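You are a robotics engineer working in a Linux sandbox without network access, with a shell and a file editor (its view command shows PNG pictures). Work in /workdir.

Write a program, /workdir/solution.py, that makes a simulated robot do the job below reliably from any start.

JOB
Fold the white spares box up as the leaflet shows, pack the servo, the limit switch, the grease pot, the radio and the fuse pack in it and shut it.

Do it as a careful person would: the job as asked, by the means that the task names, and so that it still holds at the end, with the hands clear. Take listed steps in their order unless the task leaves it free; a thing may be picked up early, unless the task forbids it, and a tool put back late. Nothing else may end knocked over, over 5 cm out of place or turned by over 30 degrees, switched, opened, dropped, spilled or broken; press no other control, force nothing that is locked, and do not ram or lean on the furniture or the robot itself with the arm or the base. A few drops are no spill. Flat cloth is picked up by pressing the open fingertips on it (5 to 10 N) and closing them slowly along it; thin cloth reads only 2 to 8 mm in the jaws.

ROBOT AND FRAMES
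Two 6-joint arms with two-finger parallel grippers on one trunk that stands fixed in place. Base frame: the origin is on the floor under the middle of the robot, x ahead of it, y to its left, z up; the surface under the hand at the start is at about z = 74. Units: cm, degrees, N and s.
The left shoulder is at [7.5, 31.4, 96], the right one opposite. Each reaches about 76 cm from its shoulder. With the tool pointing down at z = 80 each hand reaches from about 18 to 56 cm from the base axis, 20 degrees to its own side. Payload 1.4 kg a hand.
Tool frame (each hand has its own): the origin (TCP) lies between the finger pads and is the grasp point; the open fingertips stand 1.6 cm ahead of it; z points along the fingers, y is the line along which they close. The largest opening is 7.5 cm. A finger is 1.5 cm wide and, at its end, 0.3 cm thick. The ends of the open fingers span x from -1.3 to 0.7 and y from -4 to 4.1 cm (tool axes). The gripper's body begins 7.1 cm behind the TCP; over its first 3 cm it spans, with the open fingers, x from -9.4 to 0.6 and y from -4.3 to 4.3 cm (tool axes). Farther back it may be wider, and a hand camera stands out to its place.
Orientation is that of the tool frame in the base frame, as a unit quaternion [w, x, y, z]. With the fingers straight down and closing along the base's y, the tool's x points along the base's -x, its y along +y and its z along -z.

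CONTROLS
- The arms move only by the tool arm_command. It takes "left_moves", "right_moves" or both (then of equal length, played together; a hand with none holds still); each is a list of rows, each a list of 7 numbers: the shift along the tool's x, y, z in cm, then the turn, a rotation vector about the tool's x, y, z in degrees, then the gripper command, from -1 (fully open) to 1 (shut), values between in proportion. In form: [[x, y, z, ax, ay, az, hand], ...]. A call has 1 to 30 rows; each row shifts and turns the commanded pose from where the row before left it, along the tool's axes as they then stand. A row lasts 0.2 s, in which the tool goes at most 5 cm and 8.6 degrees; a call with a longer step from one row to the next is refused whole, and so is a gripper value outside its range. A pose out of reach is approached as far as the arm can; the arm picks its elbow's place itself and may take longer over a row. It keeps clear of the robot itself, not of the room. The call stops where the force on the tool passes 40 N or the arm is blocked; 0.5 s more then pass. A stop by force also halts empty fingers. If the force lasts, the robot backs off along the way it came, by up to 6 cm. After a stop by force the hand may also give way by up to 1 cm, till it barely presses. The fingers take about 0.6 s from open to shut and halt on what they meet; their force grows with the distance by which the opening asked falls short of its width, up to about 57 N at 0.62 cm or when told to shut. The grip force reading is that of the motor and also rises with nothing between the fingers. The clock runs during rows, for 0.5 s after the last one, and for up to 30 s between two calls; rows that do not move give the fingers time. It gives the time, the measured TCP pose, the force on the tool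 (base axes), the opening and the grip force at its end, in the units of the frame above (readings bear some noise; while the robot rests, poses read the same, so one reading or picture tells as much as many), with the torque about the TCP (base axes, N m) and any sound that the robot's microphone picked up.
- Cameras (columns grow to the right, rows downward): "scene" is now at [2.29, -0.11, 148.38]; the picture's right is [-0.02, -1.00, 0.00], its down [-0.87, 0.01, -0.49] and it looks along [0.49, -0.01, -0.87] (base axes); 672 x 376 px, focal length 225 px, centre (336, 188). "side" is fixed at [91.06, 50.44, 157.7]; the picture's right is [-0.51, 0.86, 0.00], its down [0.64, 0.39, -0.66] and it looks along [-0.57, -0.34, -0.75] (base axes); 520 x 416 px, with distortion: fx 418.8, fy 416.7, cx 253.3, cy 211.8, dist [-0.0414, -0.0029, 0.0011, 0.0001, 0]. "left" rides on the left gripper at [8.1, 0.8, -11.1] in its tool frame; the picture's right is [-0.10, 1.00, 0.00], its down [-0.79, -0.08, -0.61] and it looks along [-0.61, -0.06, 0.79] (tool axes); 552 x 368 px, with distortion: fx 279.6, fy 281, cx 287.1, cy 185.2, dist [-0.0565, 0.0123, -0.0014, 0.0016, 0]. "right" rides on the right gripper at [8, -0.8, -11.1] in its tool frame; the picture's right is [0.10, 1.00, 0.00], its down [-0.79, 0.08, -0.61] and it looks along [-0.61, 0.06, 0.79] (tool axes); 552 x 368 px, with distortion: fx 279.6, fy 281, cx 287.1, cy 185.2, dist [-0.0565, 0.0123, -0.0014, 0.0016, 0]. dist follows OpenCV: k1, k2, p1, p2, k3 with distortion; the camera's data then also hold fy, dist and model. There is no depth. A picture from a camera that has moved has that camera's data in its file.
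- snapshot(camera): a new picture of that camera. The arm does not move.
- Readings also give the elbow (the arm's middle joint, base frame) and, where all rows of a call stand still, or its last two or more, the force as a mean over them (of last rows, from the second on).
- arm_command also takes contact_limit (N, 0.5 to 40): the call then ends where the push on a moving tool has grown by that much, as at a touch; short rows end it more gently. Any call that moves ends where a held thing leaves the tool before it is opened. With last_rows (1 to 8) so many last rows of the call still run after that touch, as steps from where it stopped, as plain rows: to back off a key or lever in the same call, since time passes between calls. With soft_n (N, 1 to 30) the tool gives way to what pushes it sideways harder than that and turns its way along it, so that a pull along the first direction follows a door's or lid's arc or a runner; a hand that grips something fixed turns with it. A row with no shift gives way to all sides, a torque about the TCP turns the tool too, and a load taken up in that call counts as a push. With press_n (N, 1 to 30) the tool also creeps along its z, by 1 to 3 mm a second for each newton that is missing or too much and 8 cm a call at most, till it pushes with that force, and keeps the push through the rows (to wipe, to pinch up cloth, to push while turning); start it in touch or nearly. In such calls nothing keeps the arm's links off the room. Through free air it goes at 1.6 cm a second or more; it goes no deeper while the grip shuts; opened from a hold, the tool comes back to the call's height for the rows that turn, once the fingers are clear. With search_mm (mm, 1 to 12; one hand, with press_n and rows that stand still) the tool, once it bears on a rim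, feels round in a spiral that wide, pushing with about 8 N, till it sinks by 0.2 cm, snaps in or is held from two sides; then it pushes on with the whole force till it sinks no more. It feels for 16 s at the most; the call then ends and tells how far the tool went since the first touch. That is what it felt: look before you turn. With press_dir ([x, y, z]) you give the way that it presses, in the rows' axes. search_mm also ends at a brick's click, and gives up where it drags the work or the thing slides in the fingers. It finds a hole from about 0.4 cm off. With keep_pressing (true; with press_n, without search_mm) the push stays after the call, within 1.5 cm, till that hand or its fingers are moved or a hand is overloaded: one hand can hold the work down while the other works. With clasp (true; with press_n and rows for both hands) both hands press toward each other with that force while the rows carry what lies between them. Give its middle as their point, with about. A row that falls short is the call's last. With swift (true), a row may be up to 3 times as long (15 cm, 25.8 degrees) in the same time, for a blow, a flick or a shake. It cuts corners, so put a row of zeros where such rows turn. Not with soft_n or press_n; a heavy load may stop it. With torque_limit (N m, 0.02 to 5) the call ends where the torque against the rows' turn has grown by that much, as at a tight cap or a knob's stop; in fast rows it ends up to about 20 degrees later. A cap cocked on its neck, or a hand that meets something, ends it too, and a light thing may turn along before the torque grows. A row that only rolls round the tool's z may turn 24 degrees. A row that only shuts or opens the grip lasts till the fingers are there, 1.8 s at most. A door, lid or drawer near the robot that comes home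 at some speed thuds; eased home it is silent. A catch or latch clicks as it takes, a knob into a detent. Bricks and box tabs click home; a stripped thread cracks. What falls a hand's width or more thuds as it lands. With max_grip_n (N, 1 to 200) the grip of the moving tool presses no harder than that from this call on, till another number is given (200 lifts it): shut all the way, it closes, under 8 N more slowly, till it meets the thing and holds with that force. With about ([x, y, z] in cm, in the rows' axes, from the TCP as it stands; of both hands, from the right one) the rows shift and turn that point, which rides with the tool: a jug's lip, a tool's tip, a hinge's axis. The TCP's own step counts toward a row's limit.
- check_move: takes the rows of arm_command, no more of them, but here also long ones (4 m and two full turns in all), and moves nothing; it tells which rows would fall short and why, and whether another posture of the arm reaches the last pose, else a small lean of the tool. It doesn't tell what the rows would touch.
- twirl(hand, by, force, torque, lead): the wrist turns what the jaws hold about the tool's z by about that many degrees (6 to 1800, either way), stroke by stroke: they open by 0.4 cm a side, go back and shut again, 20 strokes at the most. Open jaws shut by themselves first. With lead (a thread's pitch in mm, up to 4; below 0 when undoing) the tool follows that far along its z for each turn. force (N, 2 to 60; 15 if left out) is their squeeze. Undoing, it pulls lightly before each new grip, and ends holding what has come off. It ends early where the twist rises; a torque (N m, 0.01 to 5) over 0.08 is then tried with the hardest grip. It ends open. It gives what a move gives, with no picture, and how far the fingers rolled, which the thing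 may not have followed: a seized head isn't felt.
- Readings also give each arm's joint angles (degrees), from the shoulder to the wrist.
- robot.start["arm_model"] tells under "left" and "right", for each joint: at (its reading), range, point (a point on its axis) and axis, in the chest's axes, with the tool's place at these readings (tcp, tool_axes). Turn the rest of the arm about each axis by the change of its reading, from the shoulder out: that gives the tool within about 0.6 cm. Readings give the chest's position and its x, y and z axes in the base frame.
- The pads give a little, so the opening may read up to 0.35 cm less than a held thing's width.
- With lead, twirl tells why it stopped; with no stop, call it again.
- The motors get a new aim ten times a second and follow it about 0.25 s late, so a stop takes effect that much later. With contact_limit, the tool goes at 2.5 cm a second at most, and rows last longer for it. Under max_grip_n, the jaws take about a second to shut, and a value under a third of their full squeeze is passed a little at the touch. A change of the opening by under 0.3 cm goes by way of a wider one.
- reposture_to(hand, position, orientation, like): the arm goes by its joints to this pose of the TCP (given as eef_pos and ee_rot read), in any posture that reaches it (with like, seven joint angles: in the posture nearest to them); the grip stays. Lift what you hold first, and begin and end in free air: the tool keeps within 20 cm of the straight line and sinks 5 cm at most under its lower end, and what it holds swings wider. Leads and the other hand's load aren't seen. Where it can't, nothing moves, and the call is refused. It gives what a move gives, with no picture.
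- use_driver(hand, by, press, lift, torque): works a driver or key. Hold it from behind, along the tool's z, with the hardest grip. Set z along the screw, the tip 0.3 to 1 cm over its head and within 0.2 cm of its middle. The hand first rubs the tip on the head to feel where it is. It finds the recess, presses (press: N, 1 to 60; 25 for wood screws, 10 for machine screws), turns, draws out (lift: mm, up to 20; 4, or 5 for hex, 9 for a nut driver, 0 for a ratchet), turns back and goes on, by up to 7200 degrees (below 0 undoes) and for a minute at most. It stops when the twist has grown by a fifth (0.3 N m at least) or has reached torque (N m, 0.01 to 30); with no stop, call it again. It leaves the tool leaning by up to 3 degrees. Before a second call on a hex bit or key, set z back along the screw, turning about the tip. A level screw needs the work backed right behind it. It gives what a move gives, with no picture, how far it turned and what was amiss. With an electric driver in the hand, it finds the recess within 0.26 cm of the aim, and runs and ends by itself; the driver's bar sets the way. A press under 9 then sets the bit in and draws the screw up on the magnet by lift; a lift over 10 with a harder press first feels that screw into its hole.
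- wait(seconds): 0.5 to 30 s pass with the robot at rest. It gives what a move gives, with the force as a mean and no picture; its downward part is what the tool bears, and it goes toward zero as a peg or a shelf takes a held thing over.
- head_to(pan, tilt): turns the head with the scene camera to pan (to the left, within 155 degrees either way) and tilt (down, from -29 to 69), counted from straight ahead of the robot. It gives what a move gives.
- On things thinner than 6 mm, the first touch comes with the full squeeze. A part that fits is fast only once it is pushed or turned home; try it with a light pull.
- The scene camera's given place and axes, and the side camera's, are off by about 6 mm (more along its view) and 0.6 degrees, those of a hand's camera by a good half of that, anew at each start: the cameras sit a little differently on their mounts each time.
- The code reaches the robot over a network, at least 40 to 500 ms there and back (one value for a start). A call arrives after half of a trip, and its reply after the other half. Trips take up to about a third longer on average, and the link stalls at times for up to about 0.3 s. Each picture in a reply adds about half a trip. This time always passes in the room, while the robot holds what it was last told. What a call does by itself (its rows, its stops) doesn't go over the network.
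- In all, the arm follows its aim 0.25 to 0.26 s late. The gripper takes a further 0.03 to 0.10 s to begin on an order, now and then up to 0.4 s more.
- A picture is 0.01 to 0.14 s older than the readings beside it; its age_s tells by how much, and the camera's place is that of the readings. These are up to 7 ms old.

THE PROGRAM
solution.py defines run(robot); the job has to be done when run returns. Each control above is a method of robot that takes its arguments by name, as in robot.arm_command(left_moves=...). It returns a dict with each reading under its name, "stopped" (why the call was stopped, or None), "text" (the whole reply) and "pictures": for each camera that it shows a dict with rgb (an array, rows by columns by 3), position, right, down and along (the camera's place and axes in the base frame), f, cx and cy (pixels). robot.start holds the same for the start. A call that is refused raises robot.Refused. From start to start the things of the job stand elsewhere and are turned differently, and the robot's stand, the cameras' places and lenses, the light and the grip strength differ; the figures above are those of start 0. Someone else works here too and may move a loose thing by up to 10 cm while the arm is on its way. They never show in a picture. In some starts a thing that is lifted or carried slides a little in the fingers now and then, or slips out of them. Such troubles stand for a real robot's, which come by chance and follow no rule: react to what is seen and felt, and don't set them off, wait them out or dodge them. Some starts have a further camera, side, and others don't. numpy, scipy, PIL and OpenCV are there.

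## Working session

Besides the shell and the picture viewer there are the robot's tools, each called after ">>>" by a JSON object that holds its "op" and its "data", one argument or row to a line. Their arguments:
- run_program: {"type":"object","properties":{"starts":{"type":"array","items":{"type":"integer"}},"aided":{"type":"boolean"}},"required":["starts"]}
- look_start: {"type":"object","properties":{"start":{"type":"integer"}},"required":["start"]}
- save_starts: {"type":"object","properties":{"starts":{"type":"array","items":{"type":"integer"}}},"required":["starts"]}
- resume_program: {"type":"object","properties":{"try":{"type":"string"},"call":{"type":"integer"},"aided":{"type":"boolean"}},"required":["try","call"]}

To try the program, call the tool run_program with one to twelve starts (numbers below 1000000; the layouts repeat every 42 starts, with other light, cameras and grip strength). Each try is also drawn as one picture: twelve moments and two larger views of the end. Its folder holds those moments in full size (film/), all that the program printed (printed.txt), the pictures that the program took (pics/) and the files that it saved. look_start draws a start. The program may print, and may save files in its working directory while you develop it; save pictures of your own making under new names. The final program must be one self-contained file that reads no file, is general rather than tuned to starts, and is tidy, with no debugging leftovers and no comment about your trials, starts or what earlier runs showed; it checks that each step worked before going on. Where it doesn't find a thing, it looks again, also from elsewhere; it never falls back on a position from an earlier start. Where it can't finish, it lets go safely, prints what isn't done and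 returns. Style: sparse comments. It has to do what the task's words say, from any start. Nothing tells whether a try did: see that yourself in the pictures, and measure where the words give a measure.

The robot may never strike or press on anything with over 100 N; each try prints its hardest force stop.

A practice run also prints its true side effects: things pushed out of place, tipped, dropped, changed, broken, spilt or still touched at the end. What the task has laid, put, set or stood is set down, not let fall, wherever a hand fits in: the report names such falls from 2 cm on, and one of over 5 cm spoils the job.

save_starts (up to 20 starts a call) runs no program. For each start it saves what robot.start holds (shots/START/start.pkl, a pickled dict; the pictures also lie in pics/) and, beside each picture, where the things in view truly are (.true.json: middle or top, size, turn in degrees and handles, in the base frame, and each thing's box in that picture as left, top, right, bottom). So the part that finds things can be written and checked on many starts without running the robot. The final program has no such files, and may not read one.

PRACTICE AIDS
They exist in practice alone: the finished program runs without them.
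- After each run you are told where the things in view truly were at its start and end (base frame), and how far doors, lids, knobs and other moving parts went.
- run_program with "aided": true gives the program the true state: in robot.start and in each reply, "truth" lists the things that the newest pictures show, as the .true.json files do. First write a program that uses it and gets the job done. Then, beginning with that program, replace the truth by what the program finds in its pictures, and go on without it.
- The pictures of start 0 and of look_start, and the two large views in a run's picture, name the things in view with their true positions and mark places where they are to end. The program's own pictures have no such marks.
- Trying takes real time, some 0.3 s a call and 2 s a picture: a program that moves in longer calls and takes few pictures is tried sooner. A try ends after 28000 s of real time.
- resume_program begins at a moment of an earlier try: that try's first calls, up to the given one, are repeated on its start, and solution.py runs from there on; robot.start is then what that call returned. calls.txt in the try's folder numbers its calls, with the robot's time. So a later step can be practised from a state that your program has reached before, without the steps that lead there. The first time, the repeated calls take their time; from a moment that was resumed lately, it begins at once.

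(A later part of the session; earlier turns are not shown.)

```bash
cd /workdir; cat src/base.py src/model.py; cat exp/h.py exp/full.py
```

```text
"""Folds the white spares box from its flat blank, packs five parts in it and shuts it."""
import functools
import itertools
import re

import cv2
import numpy as np
from scipy import ndimage
from scipy.optimize import least_squares
from scipy.spatial.transform import Rotation

HANDS = ('left', 'right')
TABLE = 74.0
DOWN = np.diag([-1.0, 1.0, -1.0])


class Trouble(Exception):
    """A step that could not be done."""


def vec(*a):
    return np.array(a, float)


def unit(v):
    return np.asarray(v, float) / np.linalg.norm(v)


def cos(degrees):
    return np.cos(np.radians(degrees))


def sin(degrees):
    return np.sin(np.radians(degrees))


def bearing(y, x):
    return np.degrees(np.arctan2(y, x))


def wrap(degrees, period=360):
    return (degrees + period / 2) % period - period / 2


def rot(v):
    """The matrix of a rotation vector in degrees."""
    return cv2.Rodrigues(np.radians(np.asarray(v, float)))[0]


def unrot(R):
    return np.degrees(Rotation.from_matrix(R).as_rotvec())


def pose(R=None, p=(0, 0, 0)):
    T = np.eye(4)
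    if R is not None:
        T[:3, :3] = R
    T[:3, 3] = p
    return T


def shift(x, y, z):
    return pose(None, (x, y, z))


def planar(x, y, yaw, z=0.0):
    return pose(rot((0, 0, yaw)), (x, y, z))


def yaw_of(T):
    return bearing(T[1, 0], T[0, 0])


def nudge(x):
    return pose(rot(x[:3]), x[3:6])


def inv(T):
    return pose(T[:3, :3].T, -T[:3, :3].T @ T[:3, 3])


def apply(T, X):
    return np.asarray(X, float) @ T[:3, :3].T + T[:3, 3]


def turn_about(point, v):
    R = rot(v)
    return pose(R, np.asarray(point, float) - R @ point)


def blend(A, B, s):
    return pose(A[:3, :3] @ rot(s * unrot(A[:3, :3].T @ B[:3, :3])), A[:3, 3] + s * (B[:3, 3] - A[:3, 3]))


def apart(A, B):
    """The distance and the angle between two poses."""
    return np.linalg.norm(B[:3, 3] - A[:3, 3]), np.linalg.norm(unrot(A[:3, :3].T @ B[:3, :3]))


class Chain:
    """The kinematics of an arm: an upright joint, three parallel ones and a two-joint wrist."""

    def __init__(self, model, chest):
        self.used = [i for i, a in enumerate(model['axis']) if np.linalg.norm(a) > 0.5]
        self.at = np.array(model['at'], float)[self.used]
        self.lo, self.hi = np.array(model['range'], float)[self.used].T
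        self.points = apply(chest, np.array(model['point'])[self.used])
        self.axes = np.array([chest[:3, :3] @ unit(model['axis'][i]) for i in self.used])
        self.tool = chest @ pose(Rotation.from_matrix(np.array(model['tool_axes']).T).as_matrix(), model['tcp'])
        normal, bend, roll = self.axes[[1, 4, 5]]
        self.square = self.at.copy()
        self.square[4] += wrap(bearing(-normal @ roll, normal @ np.cross(bend, roll)), 180)
        T, points, axes = self.frames(self.square)
        wrist = points[5] + axes[5] * ((points[4] - points[5]) @ axes[5])
        self.wrist = apply(inv(T), wrist)
        self.heading = bearing(-axes[1][0], axes[1][1])
        back = rot((0, 0, -self.heading))
        self.plane = [complex(*(back @ (p - points[0]))[[0, 2]]) for p in (*points[1:4], wrist)]
        self.basis = Rotation.from_matrix(back @ np.array([axes[1], axes[4], np.cross(axes[1], axes[4])]).T).as_matrix()
        self.roll_sign = np.sign(axes[5] @ np.cross(axes[1], axes[4]))
        self.rest = (back @ T[:3, :3]).T @ self.basis

    def frames(self, q):
        T, points, axes = np.eye(4), [], []
        for p, a, d in zip(self.points, self.axes, q - self.at):
            points.append(apply(T, p))
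            axes.append(T[:3, :3] @ a)
            T = T @ turn_about(p, a * d)
        return T @ self.tool, np.array(points), np.array(axes)

    def forward(self, q):
        return self.frames(q)[0]

    def inverse(self, T):
        """Joint angles for an array of tool poses, and the room in degrees that is left to the nearest limit."""
        R = T[..., :3, :3]
        W = T[..., :3, 3] + R @ self.wrist - self.points[0]
        heading = bearing(W[..., 1], W[..., 0])
        c, s = cos(heading)[..., None], sin(heading)[..., None]
        M = np.stack([c * R[..., 0, :] + s * R[..., 1, :], c * R[..., 1, :] - s * R[..., 0, :], R[..., 2, :]], -2)
        M = self.basis.T @ M @ self.rest
        pitch = bearing(-M[..., 1, 2], M[..., 2, 2])
        bend = np.degrees(np.arcsin(np.clip(M[..., 0, 2], -1, 1)))
        roll = bearing(-M[..., 0, 1], M[..., 0, 0]) * self.roll_sign
        shoulder, elbow, hand, wrist = self.plane
        span = np.hypot(W[..., 0], W[..., 1]) + 1j * W[..., 2] - shoulder
        span = span - (wrist - hand) * np.exp(-1j * np.radians(pitch))
        a, b, d = abs(elbow - shoulder), abs(hand - elbow), np.abs(span)
        upper = np.angle(span) + np.arccos(np.clip((a * a + d * d - b * b) / (2 * a * d), -1, 1))
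        lower = np.angle(span - a * np.exp(1j * upper))
        first = wrap(np.degrees(np.angle(elbow - shoulder) - upper))
        second = wrap(np.degrees(np.angle(hand - elbow) - lower))
        turn = wrap(heading - self.heading) * np.sign(self.axes[0][2])
        q = wrap(self.square + np.stack([turn, first, second - first, pitch - second, bend, roll], -1))
        return q, np.minimum(np.minimum(q - self.lo, self.hi - q).min(-1), 5 * (a + b - 0.6 - d))


class Picture:
    def __init__(self, data):
        self.rgb = np.asarray(data['rgb'])
        self.K = np.array([[data['f'], 0, data['cx']], [0, data.get('fy', data['f']), data['cy']], [0, 0, 1.0]])
        self.dist = np.array(data.get('dist', np.zeros(5)), float)
        R = Rotation.from_matrix(np.array([data['right'], data['down'], data['along']]).T).as_matrix()
        self.given = pose(R, data['position'])
        self.T = self.given
        self.balls = []

    def pixels(self, C):
        """The pixels of points in the camera's frame."""
        z = np.maximum(C[..., 2], 0.5)
        x, y = C[..., 0] / z, C[..., 1] / z
        k1, k2, p1, p2 = self.dist[:4]
        r = np.minimum(x * x + y * y, 2.5)
        g = 1 + r * (k1 + k2 * r)
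        u = x * g + 2 * p1 * x * y + p2 * (r + 2 * x * x)
        v = y * g + 2 * p2 * x * y + p1 * (r + 2 * y * y)
        return np.stack([self.K[0, 0] * u + self.K[0, 2], self.K[1, 1] * v + self.K[1, 2]], -1)

    def project(self, X, T=None):
        return self.pixels(apply(inv(self.T if T is None else T), X))

    def on_plane(self, uv, z):
        n = cv2.undistortPoints(np.array(uv, float).reshape(-1, 1, 2), self.K, self.dist).reshape(-1, 2)
        d = np.c_[n, np.ones(len(n))] @ self.T[:3, :3].T
        return self.T[:3, 3] + d * ((z - self.T[2, 3]) / np.minimum(d[:, 2], -1e-3))[:, None]

    def from_above(self, xs, ys, z):
        """The level plane at height z on a grid (rows along x, columns along y), and where it is in view."""
        X = np.stack([*np.meshgrid(xs, ys, indexing='ij'), np.full((len(xs), len(ys)), z)], -1)
        C = apply(inv(self.T), X)
        uv = self.pixels(C).astype(np.float32)
        h, w = self.rgb.shape[:2]
        seen = (C[..., 2] > 1) & (uv > 0).all(-1) & (uv < (w - 1, h - 1)).all(-1)
        return cv2.remap(self.rgb, uv, None, cv2.INTER_LINEAR).astype(np.float32), seen


CARD = 0.28
WALL = 4.92
SIDES = {'+': 1, '-': -1}


def both(points):
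    return points + [(-u, v) for u, v in points[::-1]]


def blank_panels():
    """For each panel of the flat blank: its parent, the middle of its crease, the way outward and its outline.

    The box frame lies on the table under the middle of the floor, with v toward the lid and u across.
    """
    panels = {
        'floor': (None, (0, 0), (0, 1), both([(8.65, -9.15), (8.65, 9.15)])),
        'front': ('floor', (0, -9.15), (0, -1), both([(8.65, -9.15), (8.65, -14.07)])),
        'roll': ('front', (0, -14.07), (0, -1), both([(8.3, -14.07), (8.3, -14.75)])),
        'inner': ('roll', (0, -14.75), (0, -1),
                  both([(8.3, -14.75), (8.3, -19.3), (6.5, -19.3), (6.3, -19.6), (3.1, -19.6), (2.9, -19.3)])),
        'back': ('floor', (0, 9.15), (0, 1), both([(8.65, 9.15), (8.65, 14.04)])),
        'lid': ('back', (0, 14.04), (0, 1), both([(8.2, 14.04), (8.2, 31.35)])),
        'flap': ('lid', (0, 31.35), (0, 1), both([(7.8, 31.35), (6.7, 35.4)]))}
    for c, s in SIDES.items():
        for name, parent, crease, out, outline in (
                ('side', 'floor', (8.65, 0), (1, 0), [(8.65, -8.8), (13.57, -8.8), (13.57, 8.8), (8.65, 8.8)]),
                ('front ear', 'side' + c, (11.1, -8.8), (0, -1),
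                 [(8.9, -8.8), (13.3, -8.8), (13.3, -12.8), (12.3, -14.7), (8.9, -14.7)]),
                ('back ear', 'side' + c, (11.1, 8.8), (0, 1),
                 [(8.9, 8.8), (13.3, 8.8), (13.3, 12.5), (12.3, 14.4), (8.9, 14.4)]),
                ('wing', 'lid', (8.2, 23), (1, 0),
                 [(8.2, 14.65), (9.4, 15.15), (10.6, 16.3), (11.6, 17.7), (12.4, 19.2), (12.4, 29.2), (8.2, 30.65)])):
            panels[name + c] = (parent, (s * crease[0], crease[1]), (s * out[0], out[1]),
                                [(s * u, v) for u, v in outline])
    return panels


PANELS = blank_panels()
NAMES = list(PANELS)
HINGES = [name for name in NAMES if name not in ('floor', 'inner')]
SLOTS = [[(s * 2.85, -8.62), (s * 6.55, -8.62), (s * 6.55, -8.17), (s * 2.85, -8.17)] for s in (1, -1)]


def panel_poses(angles):
    """Where each panel's flat coordinates lie in the box frame. The roll-over's two creases share its angle."""
    poses = {'floor': np.eye(4)}
    for name in NAMES[1:]:
        parent, crease, (a, b), _ = PANELS[name]
        angle = angles.get('roll', 0) / 2 if name in ('roll', 'inner') else angles.get(name, 0)
        poses[name] = poses[parent] @ turn_about(vec(*crease, CARD / 2), vec(b, -a, 0) * angle)
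    return np.array([poses[n] for n in NAMES])


def family(name):
    return [name] + [m for n in NAMES if PANELS[n][0] == name for m in family(n)]


def rim_points(step=0.45):
    """Points along all outlines: panel, place, way outward and the panel beyond (-1 at a cut edge)."""
    outlines = [np.array(PANELS[n][3], np.float32) for n in NAMES]
    found = []
    for i, outline, hole in [(i, o, False) for i, o in enumerate(outlines)] + [(0, np.float32(s), True) for s in SLOTS]:
        for a, b in zip(outline, np.roll(outline, -1, 0)):
            length = np.linalg.norm(b - a)
            if length < 0.8:
                continue
            out = vec(b[1] - a[1], a[0] - b[0]) / length
            if (cv2.pointPolygonTest(outline, tuple(map(float, (a + b) / 2 + 0.05 * out)), False) > 0) != hole:
                out = -out
            n = max(1, int(length / step))
            for s in (np.arange(n) + 0.5) / n:
                p = a + s * (b - a)
                beyond = [j for j, o in enumerate(outlines)
                          if j != i and cv2.pointPolygonTest(o, tuple(map(float, p + 0.05 * out)), False) > 0]
                found.append((i, (*p, CARD / 2), (*out, 0), beyond[0] if beyond else -1))
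    return [np.array(column) for column in zip(*found)]


RIM_PANEL, RIM_PLACE, RIM_OUT, RIM_BEYOND = rim_points()
HULLS = [cv2.convexHull(np.array(PANELS[n][3], np.float32), clockwise=False)[:, 0].astype(float) for n in NAMES]


def footprint(angles):
    """Points along the outlines of all panels, in the box frame."""
    T = panel_poses(angles)[RIM_PANEL[::3]]
    return np.einsum('nij,nj->ni', T[:, :3, :3], RIM_PLACE[::3]) + T[:, :3, 3]


def hidden(points, owner, eye, poses):
    """Which points of the box frame some panel hides from the eye."""
    result = np.zeros(len(points), bool)
    for i, (T, hull) in enumerate(zip(poses, HULLS)):
        P, E = apply(inv(T), points), apply(inv(T), eye)
        a, b = P[:, 2] - CARD / 2, E[2] - CARD / 2
        crosses = (a * b < 0) & (owner != i)
        if crosses.any():
            X = P[crosses, :2] + (E[:2] - P[crosses, :2]) * (a / (a - b + 1e-12))[crosses, None]
            along = np.roll(hull, -1, 0) - hull
            along /= np.linalg.norm(along, axis=1)[:, None]
            D = X[:, None] - hull
            result[crosses] |= (along[:, 0] * D[..., 1] - along[:, 1] * D[..., 0] > -0.15).all(1)
    return result


def hinge_frame(name, angles=None):
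    """A frame on a panel's crease, fixed to its parent: x is the way outward when flat, z the parent's inner side."""
    parent, crease, (a, b), _ = PANELS[name]
    return panel_poses(angles or {})[NAMES.index(parent)] @ planar(*crease, bearing(b, a)) @ shift(0.34 * (name == 'roll'), 0, 0)


def panel_length(name):
    _, crease, out, outline = PANELS[name]
    return 4.89 if name == 'roll' else float(((np.array(outline) - crease) @ out).max())


import pickle, json, time, os
np.set_printoptions(precision=2, suppress=True, linewidth=200)
SHORT={'lid flap':'flap','back wall':'back','front wall':'front','inner wall':'inner','wall top':'top','left side':'side-','right side':'side+','left back ear':'back ear-','right back ear':'back ear+','left front ear':'front ear-','right front ear':'front ear+','left lid wing':'wing-','right lid wing':'wing+','lid':'lid'}
_log=open('log.txt','w')
_t0=time.time()
def print(*a):
    _log.write(' '.join(str(x) for x in a).replace('np.float64','')+'\n'); _log.flush()
class Spy:
    def __init__(s,robot): s._r=robot; s.start=robot.start; s.Refused=robot.Refused; s.calls=0; s.T={}; s.last=robot.start; s.eat(robot.start)
    def eat(s,r):
        s.last=r; s.fresh=set(); s.time=r.get('time',getattr(s,'__dict__').get('time',0))
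        for t in r.get('truth') or []:
            n=t['name']
            if n=='white spares box': s.T['box']=(t['centre'],t['yaw'],t['tilt']); s.fresh.add('box')
            elif n.startswith('white spares box ') and 'now' in t: s.T[SHORT[n[17:]]]=t['now']; s.fresh.add(SHORT[n[17:]])
            else: s.T[n]=t
        if 'top' in s.T and 'inner' in s.T:
            s.T['roll']=s.T['top']+s.T['inner']
            if {'top','inner'}&s.fresh: s.fresh.add('roll')
    def __getattr__(s,n):
        f=getattr(s._r,n)
        def call(**k):
            r=f(**k); s.calls+=1; s.eat(r)
            if n=='arm_command':
                short=[l for l in r['text'].split('\n') if l.startswith(('left hand','right hand'))]
                odd=[l for l in r['text'].split('\n') if 'sound' in l.lower() or 'click' in l.lower() or 'thud' in l.lower() or 'heard' in l.lower()]
                if odd: print('   ♪',s.calls,odd)
                if r['stopped'] or short: print('   !!',s.calls,str(r['stopped'])[:110],short and short[0][:200])
            return r
        return call
def _note(self,arm):
    return ','.join(f"{self.robot.T.get(n,-99):.0f}" for n in self.watch)+f"/{arm.squeeze:.0f}/{arm.width:.2f}/{arm.force[2]:.0f}"
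Bench.note=_note; Bench.watch=()
def tv(j,*names): return ','.join(f"{j.robot.T.get(n,-99):.0f}"+('' if n in j.robot.fresh else '?') for n in names or j.watch)
def report(j,tag='',fit=None):
    T=j.robot.T; s=f"[{j.robot.calls} {time.time()-_t0:.0f}r] {tag} B=({j.B[0,3]:.1f},{j.B[1,3]:.1f},{yaw_of(j.B):.1f})"
    if 'box' in T: s+=f" true({T['box'][0][0]},{T['box'][0][1]},{T['box'][1]:.0f}"+(f" z{T['box'][0][2]} tilt{T['box'][2]})" if T['box'][2] else ')')
    s+=' '+' '.join(f"{n}={a:.0f}/{tv(j,n)}" for n,a in j.angles.items() if abs(a)>2 or abs(T.get(n,0))>2)
    print(s+(f' share {fit.share():.2f}' if fit else ''))
def save(j,tag,quiet=False):
    d={k:v for k,v in j.__dict__.items() if k not in('robot','arms')}
    pickle.dump((d,[{**a.__dict__,'chain':a.chain.__dict__} for a in j.arms],j.robot.T),open(f'ck_{tag}.pkl','wb')); quiet or print('checkpoint',tag,'call',j.robot.calls)
def restore(cls,robot,path,calls=0):
    d,arms,T=pickle.load(open('/workdir/'+path,'rb')); j=cls.__new__(cls); j.heard=''; j.__dict__.update(d); j.robot=Spy(robot); j.robot.calls=calls; j.arms=[]
    for a in arms: x=Arm.__new__(Arm); x.load=np.zeros(2); x.unsure=True; x.__dict__.update(a); x.chain=Chain.__new__(Chain); x.chain.__dict__.update(a['chain']); j.arms.append(x)
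    j.robot.T={**T,**j.robot.T}; return j
def snap(j,*cams):
    for c in cams: j.robot.snapshot(camera=c)
ITEMS=['servo','limit switch','grease pot','radio','fuse pack']
def cheat(j):
    j.loose={n:planar(*j.robot.T[n]['centre'][:2],j.robot.T[n]['yaw'],TABLE) for n in ITEMS if n in j.robot.T}; j.claim_space()
    for a in j.arms: a.busy=False
def _seen(j,views,changed,slide):
    pickle.dump(dict(views=[(v.picture.__dict__,v.doubt) for v in views],B=j.B,angles=j.angles,changed=changed,slide=slide,T=dict(j.robot.T),fresh=set(j.robot.fresh)),open(f'look_{j.robot.calls:03d}.pkl','wb'))
Bench.seen=_seen
class Stop(Exception): pass
def check(j,tag,fit):
    report(j,tag,fit); T=j.robot.T
    bad=[n for n,a in j.angles.items() if n in j.robot.fresh and abs(a-T[n])>9]
    if bad or fit.share()<0.5: raise Stop(str(bad))
def guarded(f):
    def run(robot):
        try: f(robot)
        except (Stop,Trouble) as e: print('STOP',type(e).__name__,e)
    return run

def sync(j):
    """after a resume: take the state from the truth"""
    for a in j.arms:
        a.update(j.robot.last); d=apart(a.aim,a.read); print('aim-read',a.hand,np.array(d))
        if d[0]>1.5 or d[1]>3: a.start_afresh()
    fresh=set()
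    for c in ('scene','left','right'): j.robot.snapshot(camera=c); fresh|=j.robot.fresh
    T=j.robot.T; j.angles={n:float(T.get(n,0)) if n in fresh else j.angles.get(n,0.0) for n in HINGES}
    j.B=planar(T['box'][0][0]-0.9,T['box'][0][1],T['box'][1],TABLE)
    j.look(slide=2.5)
_look=Bench.look
def _look2(j,*a,**k):
    f=_look(j,*a,**k); report(j,'look '+' '.join(x.hand for x in a)+' '+','.join(k.get('changed') or ()),f); return f
Bench.look=_look2

KNOWN=('time','left_','right_','chest','head pan','left joints','right joints')
def sounds(j): return [l for l in j.robot.last['text'].split('\n') if not l.startswith(KNOWN)]
import sys
_trace=open('trace.txt','w')
_take=Rig.take
def _take2(j,reply):
    before=[a.read for a in j.arms]; widths=[a.width for a in j.arms]
    _take(j,reply)
    f=sys._getframe(1); names=[]
    while f and len(names)<2:
        if f.f_code.co_name not in ('play','go','jaws','<lambda>','run'): names.append(f.f_code.co_name)
        f=f.f_back
    s=f"{j.robot.calls} {'<'.join(names)[:22]:22s} {tv(j)}"
    for a,b,w in zip(j.arms,before,widths):
        if apart(a.read,b)[0]>0.02 or abs(a.width-w)>0.02 or abs(a.force[2])>7:
            F=getattr(j,'frame',None); F=(j.B if j.B is not None else np.eye(4))@(np.eye(4) if F is None else F)
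            p=apply(inv(F)@a.now,TIP); e=p-apply(inv(F)@a.goal,TIP)
            s+=f" |{a.hand[0]} p{p[0]:.1f},{p[1]:.1f},{p[2]:.2f} e{e[0]:.1f},{e[1]:.1f},{e[2]:.1f} w{a.width:.2f} g{a.squeeze:.0f} F"+','.join(f'{x:.0f}' for x in a.force@F[:3,:3])
    _trace.write(s+(' STOP' if reply.get('stopped') else '')+' '+(reply.get('heard') or '')+'\n'); _trace.flush()
    return reply
Rig.take=_take2

def truly(j,n):
    t=j.robot.T.get(n)
    if not t: return ''
    p=apply(inv(j.B),t['centre']); return f"true {t['centre']} yaw {t['yaw']} tilt {t.get('tilt')} box({p[0]:.1f},{p[1]:.1f})"
_close=Packer.close_look
def _close2(j,arm,name,P):
    m,Q=sight_part(j.picture(arm),name,P[:3,3],12,0.15)
    print(f"[{j.robot.calls}] close {arm.hand} {name} merit {m:.2f} ({Q[0,3]:.1f},{Q[1,3]:.1f},{yaw_of(Q):.0f}) exp ({P[0,3]:.1f},{P[1,3]:.1f},{yaw_of(P):.0f})",truly(j,name))
    return Q if m>0.55 else None
Packer.close_look=_close2
_eat=Spy.eat
def _eat2(s,r):
    old={n:(s.T[n][0] if n=='box' else s.T[n]['centre']) for n in ITEMS+['box'] if n in s.T}
    _eat(s,r)
    for n,p in old.items():
        q=s.T[n][0] if n=='box' else s.T[n]['centre']
        d=np.linalg.norm(np.subtract(p,q))
        if d>2.5 and s.__dict__.get('doing') not in (n,'slide'): print('   MOVED',s.calls,n,p,q)
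Spy.eat=_eat2
def _wrap(name,f):
    g=getattr(Job,name)
    def h(j,*a,**k):
        f(j,*a,**k); return g(j,*a,**k)
    setattr(Job,name,h)
def _w(j,*names,frame=None,doing=None): j.watch=names; j.frame=frame; j.robot.doing=doing
def _sweep(j,way,most):
    n=way.touches[0]; _w(j,*((n,) if n!='roll' else ('top','inner')),frame=way.H)
    print(f'[{j.robot.calls}] sweep {n} {way.arm.hand} at {way.angle:.0f} side {way.side} pitch {way.pitch} top {way.top} spot {way.H[:2,3]}')
_wrap('sweep',_sweep)
_wrap('slide_box',lambda j,g:(_w(j,doing='slide'),print(f'[{j.robot.calls}] slide to ({g[0,3]:.1f},{g[1,3]:.1f},{yaw_of(g):.0f})')))
_wrap('fold_ear',lambda j,n,w,h:(_w(j,n,'side'+n[-1]),print(f'[{j.robot.calls}] ear {n} {w.arm.hand}')))
_wrap('lift_front',lambda j,w,h:(_w(j,'front','top','inner','front ear+','front ear-',frame=hinge_frame('front')),print(f'[{j.robot.calls}] lift front')))
_wrap('tuck_roll',lambda j,w,h:(_w(j,'front','top','inner','front ear+','front ear-',frame=hinge_frame('front')),print(f'[{j.robot.calls}] tuck')))
_wrap('seat_top',lambda j,w:(_w(j,'front','top','inner'),print(f'[{j.robot.calls}] seat')))
_wrap('grasp',lambda j,n,p:(_w(j,doing=n),print(f'[{j.robot.calls}] grasp {n} {p.arm.hand} {p.kind}')))
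for _n in ('hoist','raise_back','tuck_flap'):
    _wrap(_n,lambda j,*a,_n=_n:(_w(j,'top','back','lid','flap','wing+','wing-'),print(f'[{j.robot.calls}] {_n}')))
_look3=Bench.look
def _look4(j,*a,**k):
    f=_look3(j,*a,**k); save(j,str(j.robot.calls),True); return f
Bench.look=_look4
RESUME=None; UNTIL=8
def run(robot):
    global _t0
    if RESUME:
        def far(r): return sum(apart(a['read'],reading(robot.start,a['hand']))[0] for a in pickle.load(open(f'/workdir/runs/{r[0]}/ck_{r[1]}.pkl','rb'))[1])
        r=min(RESUME,key=far); print('resume',r,far(r),time.strftime('%H:%M:%S'))
        j=restore(Job,robot,f'runs/{r[0]}/ck_{r[1]}.pkl',r[1])
        for a in j.arms: a.update(j.robot.last)
        globals().get('before',lambda j:None)(j)
    else: j=Job(Spy(robot)); j.stage=0
    try:
        for text,stage in j.stages()[j.stage:UNTIL]:
            stage(); j.stage+=1; print('==== DONE',j.stage,text,j.robot.calls,time.strftime('%H:%M'),'cpu',round(time.process_time())); save(j,str(j.robot.calls),True)
            if j.stage==1: report(j,'survey'); print('edge',j.edge,{n:(P[:2,3],truly(j,n)[:28]) for n,P in j.loose.items()})
    except (Trouble,robot.Refused) as e:
        print('STOP',e); snap(j,'scene','left','right')
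        try: j.give_up()
        except Trouble as e: print('STOP2',e)
```

```bash
cd /workdir; for d in runs/06[5-9]* runs/07[0-5]*; do echo $d $(grep -m1 '^resume' $d/log.txt) $(stat -c %y $d/log.txt | cut -c12-19); done; nproc; cat sm; for s in 2 4 6 15 33 16 5; do echo == $s; grep -n -E 'tuck|lift front|look .*front|click|seat' runs/076_start$s/log.txt | cut -c1-200 | sed -E 's/(side|back ear)[+-]=[0-9/?]+ ?//g' | head -24; done
```

```text
runs/065_start13 14:28:34
runs/066_start13 14:35:41
runs/067_start13 14:49:04
runs/068_start13 15:02:14
runs/069_start13 15:23:03
runs/070_start13 15:38:46
runs/071_start13 15:43:04
runs/072_start0 16:47:30
runs/072_start1 16:35:16
runs/072_start10 16:33:16
runs/072_start13 16:23:48
runs/072_start2 16:23:02
runs/072_start3 16:32:59
runs/072_start33 16:30:55
runs/072_start39 16:28:34
runs/072_start4 16:19:30
runs/072_start5 16:44:36
runs/072_start7 16:30:55
runs/072_start8 16:29:26
runs/073_start7 resume ('072_start7', 353) 0.24364189970204647 17:34:57 17:49:32
runs/074_start7 resume ('072_start7', 353) 0.24364189970204647 17:55:05 18:03:02
runs/075_start7 resume ('072_start7', 353) 0.24364189970204647 18:05:11 18:10:21
2
#!/usr/bin/env python3
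"""compact view of logs: ./sm 072 [starts...]"""
import sys,glob,re
pre=sys.argv[1]; ds=sorted(glob.glob(f'/workdir/runs/{pre}*'),key=lambda d:int(d.split('start')[1]))
if len(sys.argv)>2: ds=[d for d in ds if d.split('start')[1] in sys.argv[2:]]
AB=lambda n:n.replace('front ear','fe').replace('back ear','be').replace('side','s').replace('wing','w')
for d in ds:
    out=[]; lastw=None
    for l in open(d+'/log.txt'):
        l=l.rstrip()
        m=re.match(r'\[(\d+)\] sweep (\S+) (\w)\w+ at (\S+) side (\S+) pitch (\S+)',l)
        if m:
            if lastw!=m[2]: out.append(f'[{m[1]}]{AB(m[2])}:')
            lastw=m[2]; out.append(f'{m[3]}{m[6] if m[6]!="0" else ""}'); continue
        m=re.match(r'\[(\d+) \d+r\] look (?:left|right)? ?(.*?) ?B=\((.*?)\)(.*) share (\S+)',l)
        if m:
            ang=dict(re.findall(r'((?:front|back) ear[+-]|[a-z]+[+-]?)=(\S+)',m[4]))
            s=','.join(ang.get(n,'0') for n in m[2].split(',') if n)
            s=re.sub(r'(-?\d+)/(-?\d+)(\??)',lambda k:k[0] if abs(int(k[1])-int(k[2]))>5 and not k[3] else k[1],s)
            if float(m[5])<0.7: s+=f'(sh{m[5]})'
            if s: out.append('→'+s)
            continue
        m=re.match(r'\[(\d+)\] slide to \((.*)\)',l)
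        if m: out.append(f'>({m[2]})'); continue
        m=re.match(r'\[(\d+)\] (.*)',l)
        if m:
            t=m[2]
            if t.startswith('close'):
                k=re.search(r'merit (\S+)',t); out.append('m'+k[1]); continue
            lastw=None; out.append(f'[{m[1]}]'+AB(t).replace(' left','L').replace(' right','R').replace('ear ','')); continue
        if l.startswith('===='): out.append('|'+l.split()[2]+'|'); continue
        m=re.match(r'\s+!! (\d+) (.*)',l)
        if m:
            t=m[2]; k='lost' if 'held thing' in t else 'FORCE' if 'force on' in t else 'reach' if 'out of reach' in t else t[:70]
            if k!='lost': out.append(f'!{m[1]}{k}')
            continue
        m=re.match(r'\s+♪ (\d+) (.*)',l)
        if m: out.append('♪'+re.sub(r"heard: |[\[\]']",'',m[2])[:24]); continue
        if l.startswith(('STOP','   MOVED','REFUSED','NOTE')): out.append(l.strip()[:110])
    p=open(d+'/printed.txt').read().strip().split('\n')
    if any('Traceback' in x for x in p): out.append('CRASH '+p[-1][:80])
    print(d.split('/')[-1][4:]+':',' '.join(out).replace(' →','→'))
== 2
42:[395 1247r] look right front ear- B=(43.6,-2.6,1.4) true(44.1,-2.3,2) front ear-=83/82? share 0.79
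44:[416 1346r] look right front ear+ B=(43.8,-2.8,2.0) true(44.2,-2.4,2) front ear+=83/82? front ear-=83/82? share 0.83
46:[426 1385r] look right  B=(42.0,-2.9,7.2) true(42.5,-2.7,8) front ear+=84/82? front ear-=83/82 share 0.83
48:[445 1468r] look left back ear+ B=(41.7,-2.8,8.8) true(42.1,-2.3,9) front ear+=83/82 front ear-=83/82 share 0.82
52:[468 1526r] look right roll B=(42.4,-2.2,6.5) true(42.7,-1.8,7) roll=4/8 front ear+=84/82 front ear-=83/81 share 0.84
55:[492 1596r] look right roll B=(43.1,-1.5,4.3) true(43.3,-1.1,5) roll=20/24 front ear+=83/82 front ear-=83/81 share 0.84
56:[492] lift front
57:[519 1710r] look right front,roll B=(42.7,-1.5,4.3) true(43.3,-1.1,4) front=30/33 roll=71/70 front ear+=83/82? front ear-=83/81 share 0.88
59:[530 1747r] look right  B=(41.2,-4.2,-12.4) true(41.6,-3.9,-12) front=30/33 roll=71/70 front ear+=83/82? front ear-=83/81 share 0.73
60:[530] tuck
70:[590 1994r] look right front,roll B=(43.4,2.4,-14.4) true(44.0,2.8,-14) front=23/12 roll=31/48 front ear+=83/81 front ear-=79/76 share 0.82
72:[604 2041r] look left  B=(41.8,-3.8,-20.8) true(42.1,-3.2,-20) front=22/12 roll=31/48? front ear+=83/81? front ear-=78/76 share 0.76
73:[604] lift front
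74:[627 2148r] look right front,roll B=(41.8,-3.8,-20.1) true(42.1,-3.4,-20) front=29/31 roll=65/64 front ear+=83/82 front ear-=79/80 share 0.
75:[627] lift front
76:[650 2242r] look right front,roll B=(41.7,-3.8,-19.7) true(42.2,-3.4,-20) front=35/37 roll=65/64 front ear+=83/82 front ear-=80/82 share 0.
77:[650] tuck
78:[676 2320r] look right front,roll B=(42.0,-3.8,-19.7) true(42.2,-3.4,-20) front=51/54 roll=69/64 front ear+=83/82 front ear-=80/82 share 0.
79:[676] tuck
85:   ♪ 715 ['heard: click, click']
86:[722 2494r] look right  B=(41.6,-3.4,-19.4) true(42.1,-3.2,-19) front=90/90 roll=180/179 front ear+=90/90 front ear-=90/90 share 0.81
87:[722] seat
88:[737 2546r] look right  B=(41.7,-3.5,-19.4) true(42.0,-3.2,-19) front=90/90 roll=180/179 front ear+=90/90 front ear-=90/90 share 0.91
89:==== DONE 4 fold up the front wall and tuck it in 737 18:56 cpu 77
== 4
49:[396 1057r] look right front ear+ B=(40.7,10.1,-23.2) true(40.8,11.0,-22) front ear+=82/82 share 0.86
51:[407 1094r] look left  B=(48.8,10.6,12.5) true(48.9,11.5,14) front ear+=82/82? share 0.77
53:[425 1157r] look right front ear- B=(48.9,10.5,12.9) true(48.9,11.5,14) front ear+=82/82? front ear-=82/81 share 0.80
56:[436 1198r] look left  B=(45.1,7.7,24.0) true(45.3,8.6,26) front ear+=82/82? front ear-=81/81 share 0.92
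58:[460 1269r] look right roll B=(45.3,7.9,24.8) true(45.3,8.6,26) roll=16/20 front ear+=83/82 front ear-=81/81 share 0.93
59:[460] lift front
60:[486 1363r] look right front,roll B=(45.0,7.8,24.3) true(45.2,8.5,25) front=29/33 roll=72/69 front ear+=82/82? front ear-=83/81 share 0.92
61:[486] lift front
62:[510 1441r] look right front,roll B=(45.1,7.7,24.2) true(45.2,8.4,25) front=38/41 roll=71/69 front ear+=82/82? front ear-=82/81 share 0.80
64:[521 1477r] look left  B=(41.6,4.8,-22.7) true(41.9,5.4,-22) front=37/40 roll=71/69 front ear+=81/82? front ear-=81/81 share 0.81
65:[521] tuck
68:[610 1908r] look right front,roll B=(40.1,2.6,-20.4) true(39.9,3.2,-20) front=32/62? roll=86/112? back=0/6? lid=0/7? front ear+=81/87? front ear-=80/87? b
69:[610] tuck
75:   ♪ 654 ['heard: click, click']
76:[660 2084r] look right  B=(40.1,3.7,-20.1) true(40.4,4.4,-19) front=88/89 roll=180/179 front ear+=90/90 front ear-=90/90 share 0.82
77:[660] seat
78:[677 2125r] look right  B=(40.2,3.7,-20.1) true(40.4,4.4,-19) front=88/89 roll=180/179 front ear+=90/90 front ear-=90/90 share 0.91
79:==== DONE 4 fold up the front wall and tuck it in 677 18:50 cpu 81
81:[698 2180r] look left wing+ B=(40.2,3.8,-20.0) true(40.4,4.4,-19) front=88/89? roll=180/179? front ear+=90/90? wing+=15/16 front ear-=90/90? 
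84:[721 2229r] look left wing+ B=(39.6,3.7,-17.8) true(39.8,4.3,-17) front=88/89? roll=180/179? front ear+=90/90? wing+=35/34? front ear-=90/90? 
87:[740 2280r] look left wing+ B=(40.5,3.7,-17.8) true(40.7,4.2,-17) front=88/89? roll=180/179? front ear+=90/90? wing+=79/77 front ear-=90/90? 
89:[761 2328r] look left wing+ B=(40.7,3.5,-17.8) true(40.9,4.1,-17) front=88/89? roll=180/179? front ear+=90/90? wing+=97/98 front ear-=90/90? 
91:[777 2364r] look left wing- B=(40.5,3.6,-18.1) true(40.9,4.1,-17) front=88/89? roll=180/179? front ear+=90/90? wing+=97/98 front ear-=90/90? 
93:[798 2425r] look left wing- B=(40.6,3.4,-18.3) true(40.9,4.1,-17) front=88/89? roll=180/179? front ear+=90/90? wing+=98/98 front ear-=90/90? 
== 6
30:[280 860r] look right front ear- B=(44.4,-2.7,-6.6) true(45.4,-3.3,-7) front ear-=83/82 share 0.78
32:[299 919r] look right front ear+ B=(44.5,-2.7,-7.1) true(45.3,-3.3,-8) front ear+=81/81 front ear-=83/82? share 0.83
34:[312 960r] look right  B=(42.5,0.2,-1.8) true(43.4,-0.6,-3) front ear+=81/81? front ear-=83/82 share 0.80
36:[333 1032r] look left back ear+ B=(42.2,0.3,-0.5) true(43.0,-0.3,-1) front ear+=81/81 front ear-=83/82 share 0.90
40:[357 1102r] look right roll B=(42.3,0.4,-0.4) true(43.0,-0.3,-1) roll=3/5 front ear+=82/81 front ear-=82/81 share 0.93
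43:[382 1174r] look right roll B=(43.7,1.0,-6.2) true(44.2,0.6,-7) roll=11/16 front ear+=82/81 front ear-=82/81 share 0.92
45:[399 1232r] look right roll B=(43.6,1.6,-6.3) true(44.3,0.9,-7) roll=30/34 front ear+=82/81 front ear-=81/82 share 0.91
46:[399] lift front
47:[423 1341r] look right front,roll B=(43.5,1.3,-5.3) true(44.4,0.7,-6) front=45/46 roll=55/56 front ear+=81/81? front ear-=83/82 share 0.81
49:[434 1373r] look right  B=(42.1,-1.2,-15.5) true(42.9,-2.0,-16) front=45/45 roll=55/56 front ear+=81/81? front ear-=83/82 share 0.84
51:[444 1397r] look right  B=(40.8,-1.2,-15.0) true(41.7,-2.0,-16) front=45/45 roll=55/56 front ear+=81/81? front ear-=83/82 share 0.78
52:[444] tuck
53:[477 1524r] look right front,roll B=(41.0,-1.5,-15.1) true(41.7,-2.0,-16) front=61/64 roll=63/61 front ear+=81/82 front ear-=82/82 share 0.
54:[477] tuck
56:   ♪ 510 ['heard: click, click']
58:[518 1685r] look right  B=(40.5,-1.0,-15.7) true(41.4,-1.7,-16) front=90/89 roll=180/179 front ear+=90/90 front ear-=90/90 share 0.88
59:[518] seat
60:[533 1729r] look right  B=(40.7,-1.1,-15.7) true(41.4,-1.7,-16) front=90/89 roll=180/179 front ear+=90/90 front ear-=90/90 share 0.94
61:==== DONE 4 fold up the front wall and tuck it in 533 18:44 cpu 54
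63:[554 1791r] look left wing+ B=(40.8,-1.2,-15.2) true(41.6,-1.8,-16) front=90/89? roll=180/179? front ear+=90/90? wing+=21/19 front ear-=90/90? 
65:[571 1832r] look left wing+ B=(42.0,-1.4,-14.7) true(42.8,-2.0,-15) front=90/89? roll=180/179? front ear+=90/90? wing+=59/57 front ear-=90/90? 
68:[594 1888r] look left wing+ B=(42.0,-1.3,-13.4) true(42.7,-2.0,-14) front=90/89? roll=180/179? front ear+=90/90? wing+=97/96 front ear-=90/90? 
70:[614 1942r] look left wing- B=(42.0,-1.3,-13.8) true(42.9,-2.1,-15) front=88/89? roll=180/179? front ear+=90/90? wing+=97/96 front ear-=90/90? 
72:[632 1993r] look left wing- B=(41.6,-1.3,-13.7) true(42.6,-2.0,-14) front=88/89? roll=180/179? front ear+=90/90? wing+=96/96 front ear-=90/90? 
== 15
32:[299 868r] look right front ear- B=(44.9,7.8,26.8) true(44.7,8.0,27) roll=0/2? front ear-=82/82? share 0.91
34:[309 899r] look left  B=(41.4,7.9,-14.3) true(41.1,8.1,-14) roll=0/2? front ear-=81/81 share 0.84
36:[325 950r] look right front ear+ B=(41.1,7.7,-14.6) true(40.8,7.8,-15) roll=0/2 front ear+=80/80 front ear-=81/81? share 0.82
39:[350 1004r] look left roll B=(43.1,7.6,-18.5) true(42.6,8.2,-18) roll=13/17 front ear+=81/80 front ear-=82/81 share 0.85
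41:[367 1041r] look left roll B=(43.1,7.8,-18.2) true(42.7,8.3,-18) roll=18/22 front ear+=81/80 front ear-=82/81 share 0.71
43:[379 1080r] look left  B=(41.5,-1.3,-18.9) true(41.0,-0.9,-19) roll=18/22? front ear+=81/80? front ear-=82/81 share 0.83
44:[379] lift front
45:[403 1175r] look right front,roll B=(41.3,-1.2,-18.4) true(41.0,-1.0,-19) front=27/28 roll=64/64 front ear+=80/80? front ear-=82/81 share 0.
46:[403] lift front
47:[427 1267r] look right front,roll B=(41.4,-1.2,-18.2) true(41.1,-1.0,-18) front=37/36 roll=64/66 front ear+=80/80 front ear-=81/81 share 0.
48:[427] tuck
50:[469 1427r] look right front,roll B=(41.5,-1.0,-18.1) true(41.1,-1.0,-18) front=48/53? roll=80/74? front ear+=80/80? front ear-=81/82? sh
51:[469] tuck
56:   ♪ 515 ['heard: click, click']
57:[521 1597r] look right  B=(41.6,-0.5,-18.2) true(41.3,-0.6,-18) front=90/89 roll=180/179 front ear+=90/90 front ear-=90/90 share 0.87
58:[521] seat
59:[536 1638r] look right  B=(41.7,-0.5,-17.9) true(41.3,-0.6,-18) front=90/89 roll=180/179 front ear+=90/90 front ear-=90/90 share 0.94
60:==== DONE 4 fold up the front wall and tuck it in 536 18:42 cpu 67
62:[556 1695r] look left wing- B=(41.6,-0.6,-18.2) true(41.3,-0.6,-18) front=90/89? roll=180/179? front ear+=90/90? front ear-=90/90? wing-=17/1
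64:[566 1722r] look left  B=(41.7,-0.9,-1.0) true(41.4,-0.6,-1) front=89/89 roll=180/179 front ear+=90/90? front ear-=90/90 wing-=18/17 share 0
66:[583 1771r] look left wing- B=(41.7,-1.0,-2.6) true(41.6,-0.7,-2) front=88/89? roll=183/179? front ear+=90/90? front ear-=90/90? wing-=35/35
68:[603 1821r] look left wing- B=(41.7,-1.0,-3.0) true(41.6,-0.8,-2) front=87/89? roll=183/179? front ear+=90/90? front ear-=90/90? wing-=72/73
70:[625 1865r] look left wing- B=(41.6,-1.0,-3.0) true(41.6,-0.8,-2) front=87/89? roll=183/179? front ear+=90/90? front ear-=90/90? wing-=93/94 
72:[643 1907r] look left wing+ B=(41.9,-0.9,-2.4) true(41.6,-0.8,-2) front=86/89? roll=183/179? front ear+=90/90? wing+=1/4 front ear-=90/90? wi
== 33
32:[268 783r] look left front ear- B=(44.9,16.8,-170.0) true(45.4,17.2,-169) front ear-=72/74? share 0.91
34:[289 853r] look left front ear+ B=(44.8,17.0,-169.5) true(45.3,17.2,-169) front ear+=83/82 front ear-=74/73? share 0.82
36:[299 886r] look left  B=(43.2,23.3,179.1) true(43.6,23.5,180) front ear+=82/82 front ear-=74/73 share 0.83
40:[320 951r] look left back ear- B=(45.5,24.2,170.5) true(46.0,24.6,171) front ear+=82/82? front ear-=73/73? share 0.93
42:[341 1006r] look left back ear- B=(45.6,24.2,170.6) true(45.9,24.7,171) front ear+=82/81? front ear-=73/73? share 0.91
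45:[364 1068r] look left roll B=(45.8,24.3,170.4) true(45.9,24.7,171) roll=19/23 front ear+=81/81 front ear-=70/69 share 0.91
46:[364] lift front
47:[388 1165r] look left front,roll B=(45.7,24.4,170.3) true(45.9,24.8,171) front=35/40 roll=69/67 front ear+=81/82 front ear-=72/74 share 0.8
49:[399 1205r] look left  B=(40.3,21.2,-173.2) true(40.4,21.5,-172) front=35/39 roll=69/67 front ear+=81/82 front ear-=71/73 share 0.83
50:[399] tuck
51:[445 1437r] look left front,roll B=(39.9,21.2,-172.6) true(40.3,21.4,-172) front=44/44 roll=63/65 front ear+=81/81 front ear-=75/75 share 0
52:[445] tuck
53:   ♪ 479 ['heard: click, click']
54:[486 1567r] look left  B=(39.6,21.4,-172.3) true(40.1,21.8,-172) front=89/89 roll=179/179 front ear+=90/90 front ear-=90/90 share 0.84
55:[486] seat
56:[500 1612r] look left  B=(39.7,21.5,-172.1) true(40.1,21.8,-172) front=90/89 roll=178/179 front ear+=90/90 front ear-=90/90 share 0.90
57:==== DONE 4 fold up the front wall and tuck it in 500 18:41 cpu 54
59:[521 1677r] look right wing+ B=(39.6,21.4,-172.1) true(40.1,21.8,-172) front=90/89? roll=178/179 front ear+=90/90? wing+=31/26 front ear-=90/90? 
61:[542 1743r] look left wing+ B=(39.8,21.4,-172.2) true(40.1,21.8,-172) front=90/89? roll=178/179? front ear+=90/90? wing+=76/76 front ear-=90/90? 
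64:[554 1766r] look left wing+ B=(39.7,21.4,-172.1) true(40.2,21.8,-172) front=90/89? roll=178/179? front ear+=90/90? wing+=76/76 front ear-=90/90? 
66:[565 1789r] look left  B=(42.0,18.6,176.1) true(42.3,19.0,177) front=90/89 roll=178/179 front ear+=90/90 wing+=76/76? front ear-=90/90 share
68:[591 1851r] look right wing+ B=(41.8,18.7,176.3) true(42.3,19.0,177) front=89/89? roll=177/179? front ear+=90/90? wing+=97/98 front ear-=90/90? 
70:[610 1890r] look right wing- B=(41.9,18.7,176.2) true(42.3,19.0,177) front=89/89? roll=177/179? front ear+=90/90? wing+=97/98 front ear-=90/90? 
72:[628 1937r] look right wing- B=(41.5,19.4,174.0) true(41.9,19.7,174) front=89/89? roll=177/179? front ear+=90/90? wing+=96/98 front ear-=90/90? 
== 16
51:[458 1270r] look right front ear- B=(45.1,-13.9,-8.2) true(45.4,-12.9,-7) front ear-=82/81? share 0.82
53:[479 1354r] look right front ear+ B=(44.5,-14.2,-10.6) true(44.9,-13.2,-9) front ear+=75/75 front ear-=83/81? share 0.83
55:[492 1412r] look right  B=(44.7,-16.8,24.5) true(45.1,-16.4,26) front ear+=76/75? front ear-=83/81 share 0.90
57:[514 1487r] look right back ear+ B=(45.3,-16.8,25.1) true(45.6,-16.1,27) front ear+=75/75? front ear-=83/81? share 0.88
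60:[530 1524r] look right roll B=(45.2,-16.8,25.6) true(45.4,-15.6,27) front ear+=76/74 front ear-=82/81 share 0.88
62:[552 1580r] look right roll B=(44.8,-16.5,25.2) true(45.0,-15.4,27) roll=14/17 front ear+=76/74 front ear-=82/81 share 0.91
64:[568 1633r] look right roll B=(44.7,-16.0,25.3) true(44.9,-14.9,27) roll=26/28 front ear+=76/74 front ear-=82/81 share 0.91
65:[568] lift front
66:[595 1740r] look right front,roll B=(44.4,-15.9,24.0) true(44.7,-15.2,26) front=31/37 roll=74/70 front ear+=75/75 front ear-=82/81 share 0.
68:[606 1773r] look left  B=(36.6,-19.2,18.7) true(36.8,-18.7,20) front=31/37 roll=75/70 front ear+=74/75 front ear-=82/81 share 0.68
69:[606] tuck
71:[652 1966r] look right front,roll B=(35.9,-20.1,16.7) true(36.4,-19.2,18) front=47/49 roll=71/70 front ear+=74/75 front ear-=81/81 share 0.
72:[652] tuck
73:[685 2077r] look right front,roll B=(35.7,-20.1,16.3) true(36.3,-19.2,18) front=47/54 roll=79/70 front ear+=74/75 front ear-=80/81 share 0.
74:[685] tuck
75:[718 2209r] look right front,roll B=(35.7,-20.4,16.2) true(36.3,-19.4,18) front=50/54 roll=75/70 front ear+=73/75 front ear-=80/81 share 0.
76:[718] tuck
77:[750 2306r] look right front,roll B=(35.8,-20.5,16.0) true(36.3,-19.5,18) front=50/54 roll=75/70 front ear+=73/75 front ear-=79/81 share 0.
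78:[750] tuck
79:[781 2399r] look right front,roll B=(35.8,-20.5,15.8) true(36.3,-19.6,17) front=49/54 roll=77/70 front ear+=73/75 front ear-=79/81 share 0.
80:[781] tuck
81:[806 2483r] look right front,roll B=(35.7,-20.6,15.7) true(36.3,-19.6,17) front=51/55 roll=75/70 front ear+=73/75 front ear-=79/81 share 0.
82:[806] tuck
83:[830 2572r] look right front,roll B=(35.8,-20.8,15.6) true(36.4,-19.8,17) front=51/56 roll=75/70 front ear+=73/75 front ear-=78/81 share 0.
== 5
24:[230 665r] look right front ear+ B=(37.7,-5.6,-18.3) true(38.0,-5.9,-19) front ear+=80/79 share 0.92
26:[241 701r] look right  B=(33.9,-5.3,-13.6) true(34.2,-5.6,-15) front ear+=80/79 share 0.92
28:[259 768r] look left back ear+ B=(33.6,-5.1,-10.7) true(33.9,-5.4,-11) front ear+=80/79 share 0.93
30:[280 835r] look left back ear+ B=(33.6,-4.9,-7.2) true(33.8,-5.1,-8) roll=0/3 front ear+=79/79 share 0.92
32:[291 863r] look right  B=(36.0,-4.7,-2.4) true(36.1,-4.9,-3) roll=0/3 front ear+=80/79 share 0.93
34:[311 917r] look right front ear- B=(35.7,-4.6,-2.5) true(36.1,-4.9,-3) roll=0/3 front ear+=80/79 front ear-=83/81 share 0.86
38:[334 967r] look right roll B=(36.2,-4.5,-3.4) true(36.4,-4.8,-4) roll=6/8 front ear+=80/79 front ear-=82/81 share 0.92
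41:[359 1014r] look right roll B=(37.4,-4.0,-8.3) true(37.5,-4.3,-9) roll=15/20 front ear+=81/79 front ear-=81/81 share 0.90
42:[359] lift front
43:[383 1097r] look right front,roll B=(37.2,-4.1,-8.2) true(37.5,-4.3,-9) front=21/22 roll=74/74 front ear+=80/79 front ear-=82/81 share 0.84
44:[383] lift front
45:[405 1181r] look right front,roll B=(37.4,-4.2,-7.7) true(37.6,-4.3,-9) front=37/37 roll=73/74 front ear+=80/79 front ear-=83/81 share 0.80
46:[405] tuck
51:   ♪ 443 ['heard: click, click']
52:[450 1344r] look right  B=(37.6,-3.6,-7.3) true(37.9,-4.2,-8) front=89/90 roll=181/179 front ear+=90/90 front ear-=90/90 share 0.74
53:[450] seat
54:[465 1384r] look right  B=(37.7,-3.7,-7.2) true(37.9,-4.2,-8) front=88/90 roll=182/179 front ear+=90/90 front ear-=89/90 share 0.80
55:==== DONE 4 fold up the front wall and tuck it in 465 18:37 cpu 47
57:[485 1443r] look left wing+ B=(37.7,-3.7,-7.4) true(37.8,-4.2,-8) front=88/90? roll=186/179? front ear+=90/90? wing+=28/24 front ear-=89/90? 
59:[500 1480r] look left wing+ B=(37.2,-4.1,-5.6) true(37.4,-4.6,-6) front=88/90? roll=186/179? front ear+=90/90? wing+=39/37 front ear-=88/90? 
61:[518 1526r] look left wing+ B=(38.2,-4.4,-5.7) true(38.4,-4.9,-6) front=87/90? roll=186/179? front ear+=90/90? wing+=80/80 front ear-=87/90? 
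63:[539 1586r] look left wing+ B=(38.4,-4.3,-5.7) true(38.5,-4.9,-6) front=87/90? roll=186/179? front ear+=90/90? wing+=98/98 front ear-=86/90? 
65:[561 1644r] look left wing- B=(38.2,-4.6,-6.7) true(38.6,-5.0,-7) front=87/90? roll=186/179? front ear+=89/90? wing+=99/98 front ear-=86/90? 
67:[577 1685r] look left wing- B=(38.3,-4.7,-7.0) true(38.6,-5.0,-8) front=88/90? roll=186/179? front ear+=88/90? wing+=100/97 front ear-=86/90? 
```

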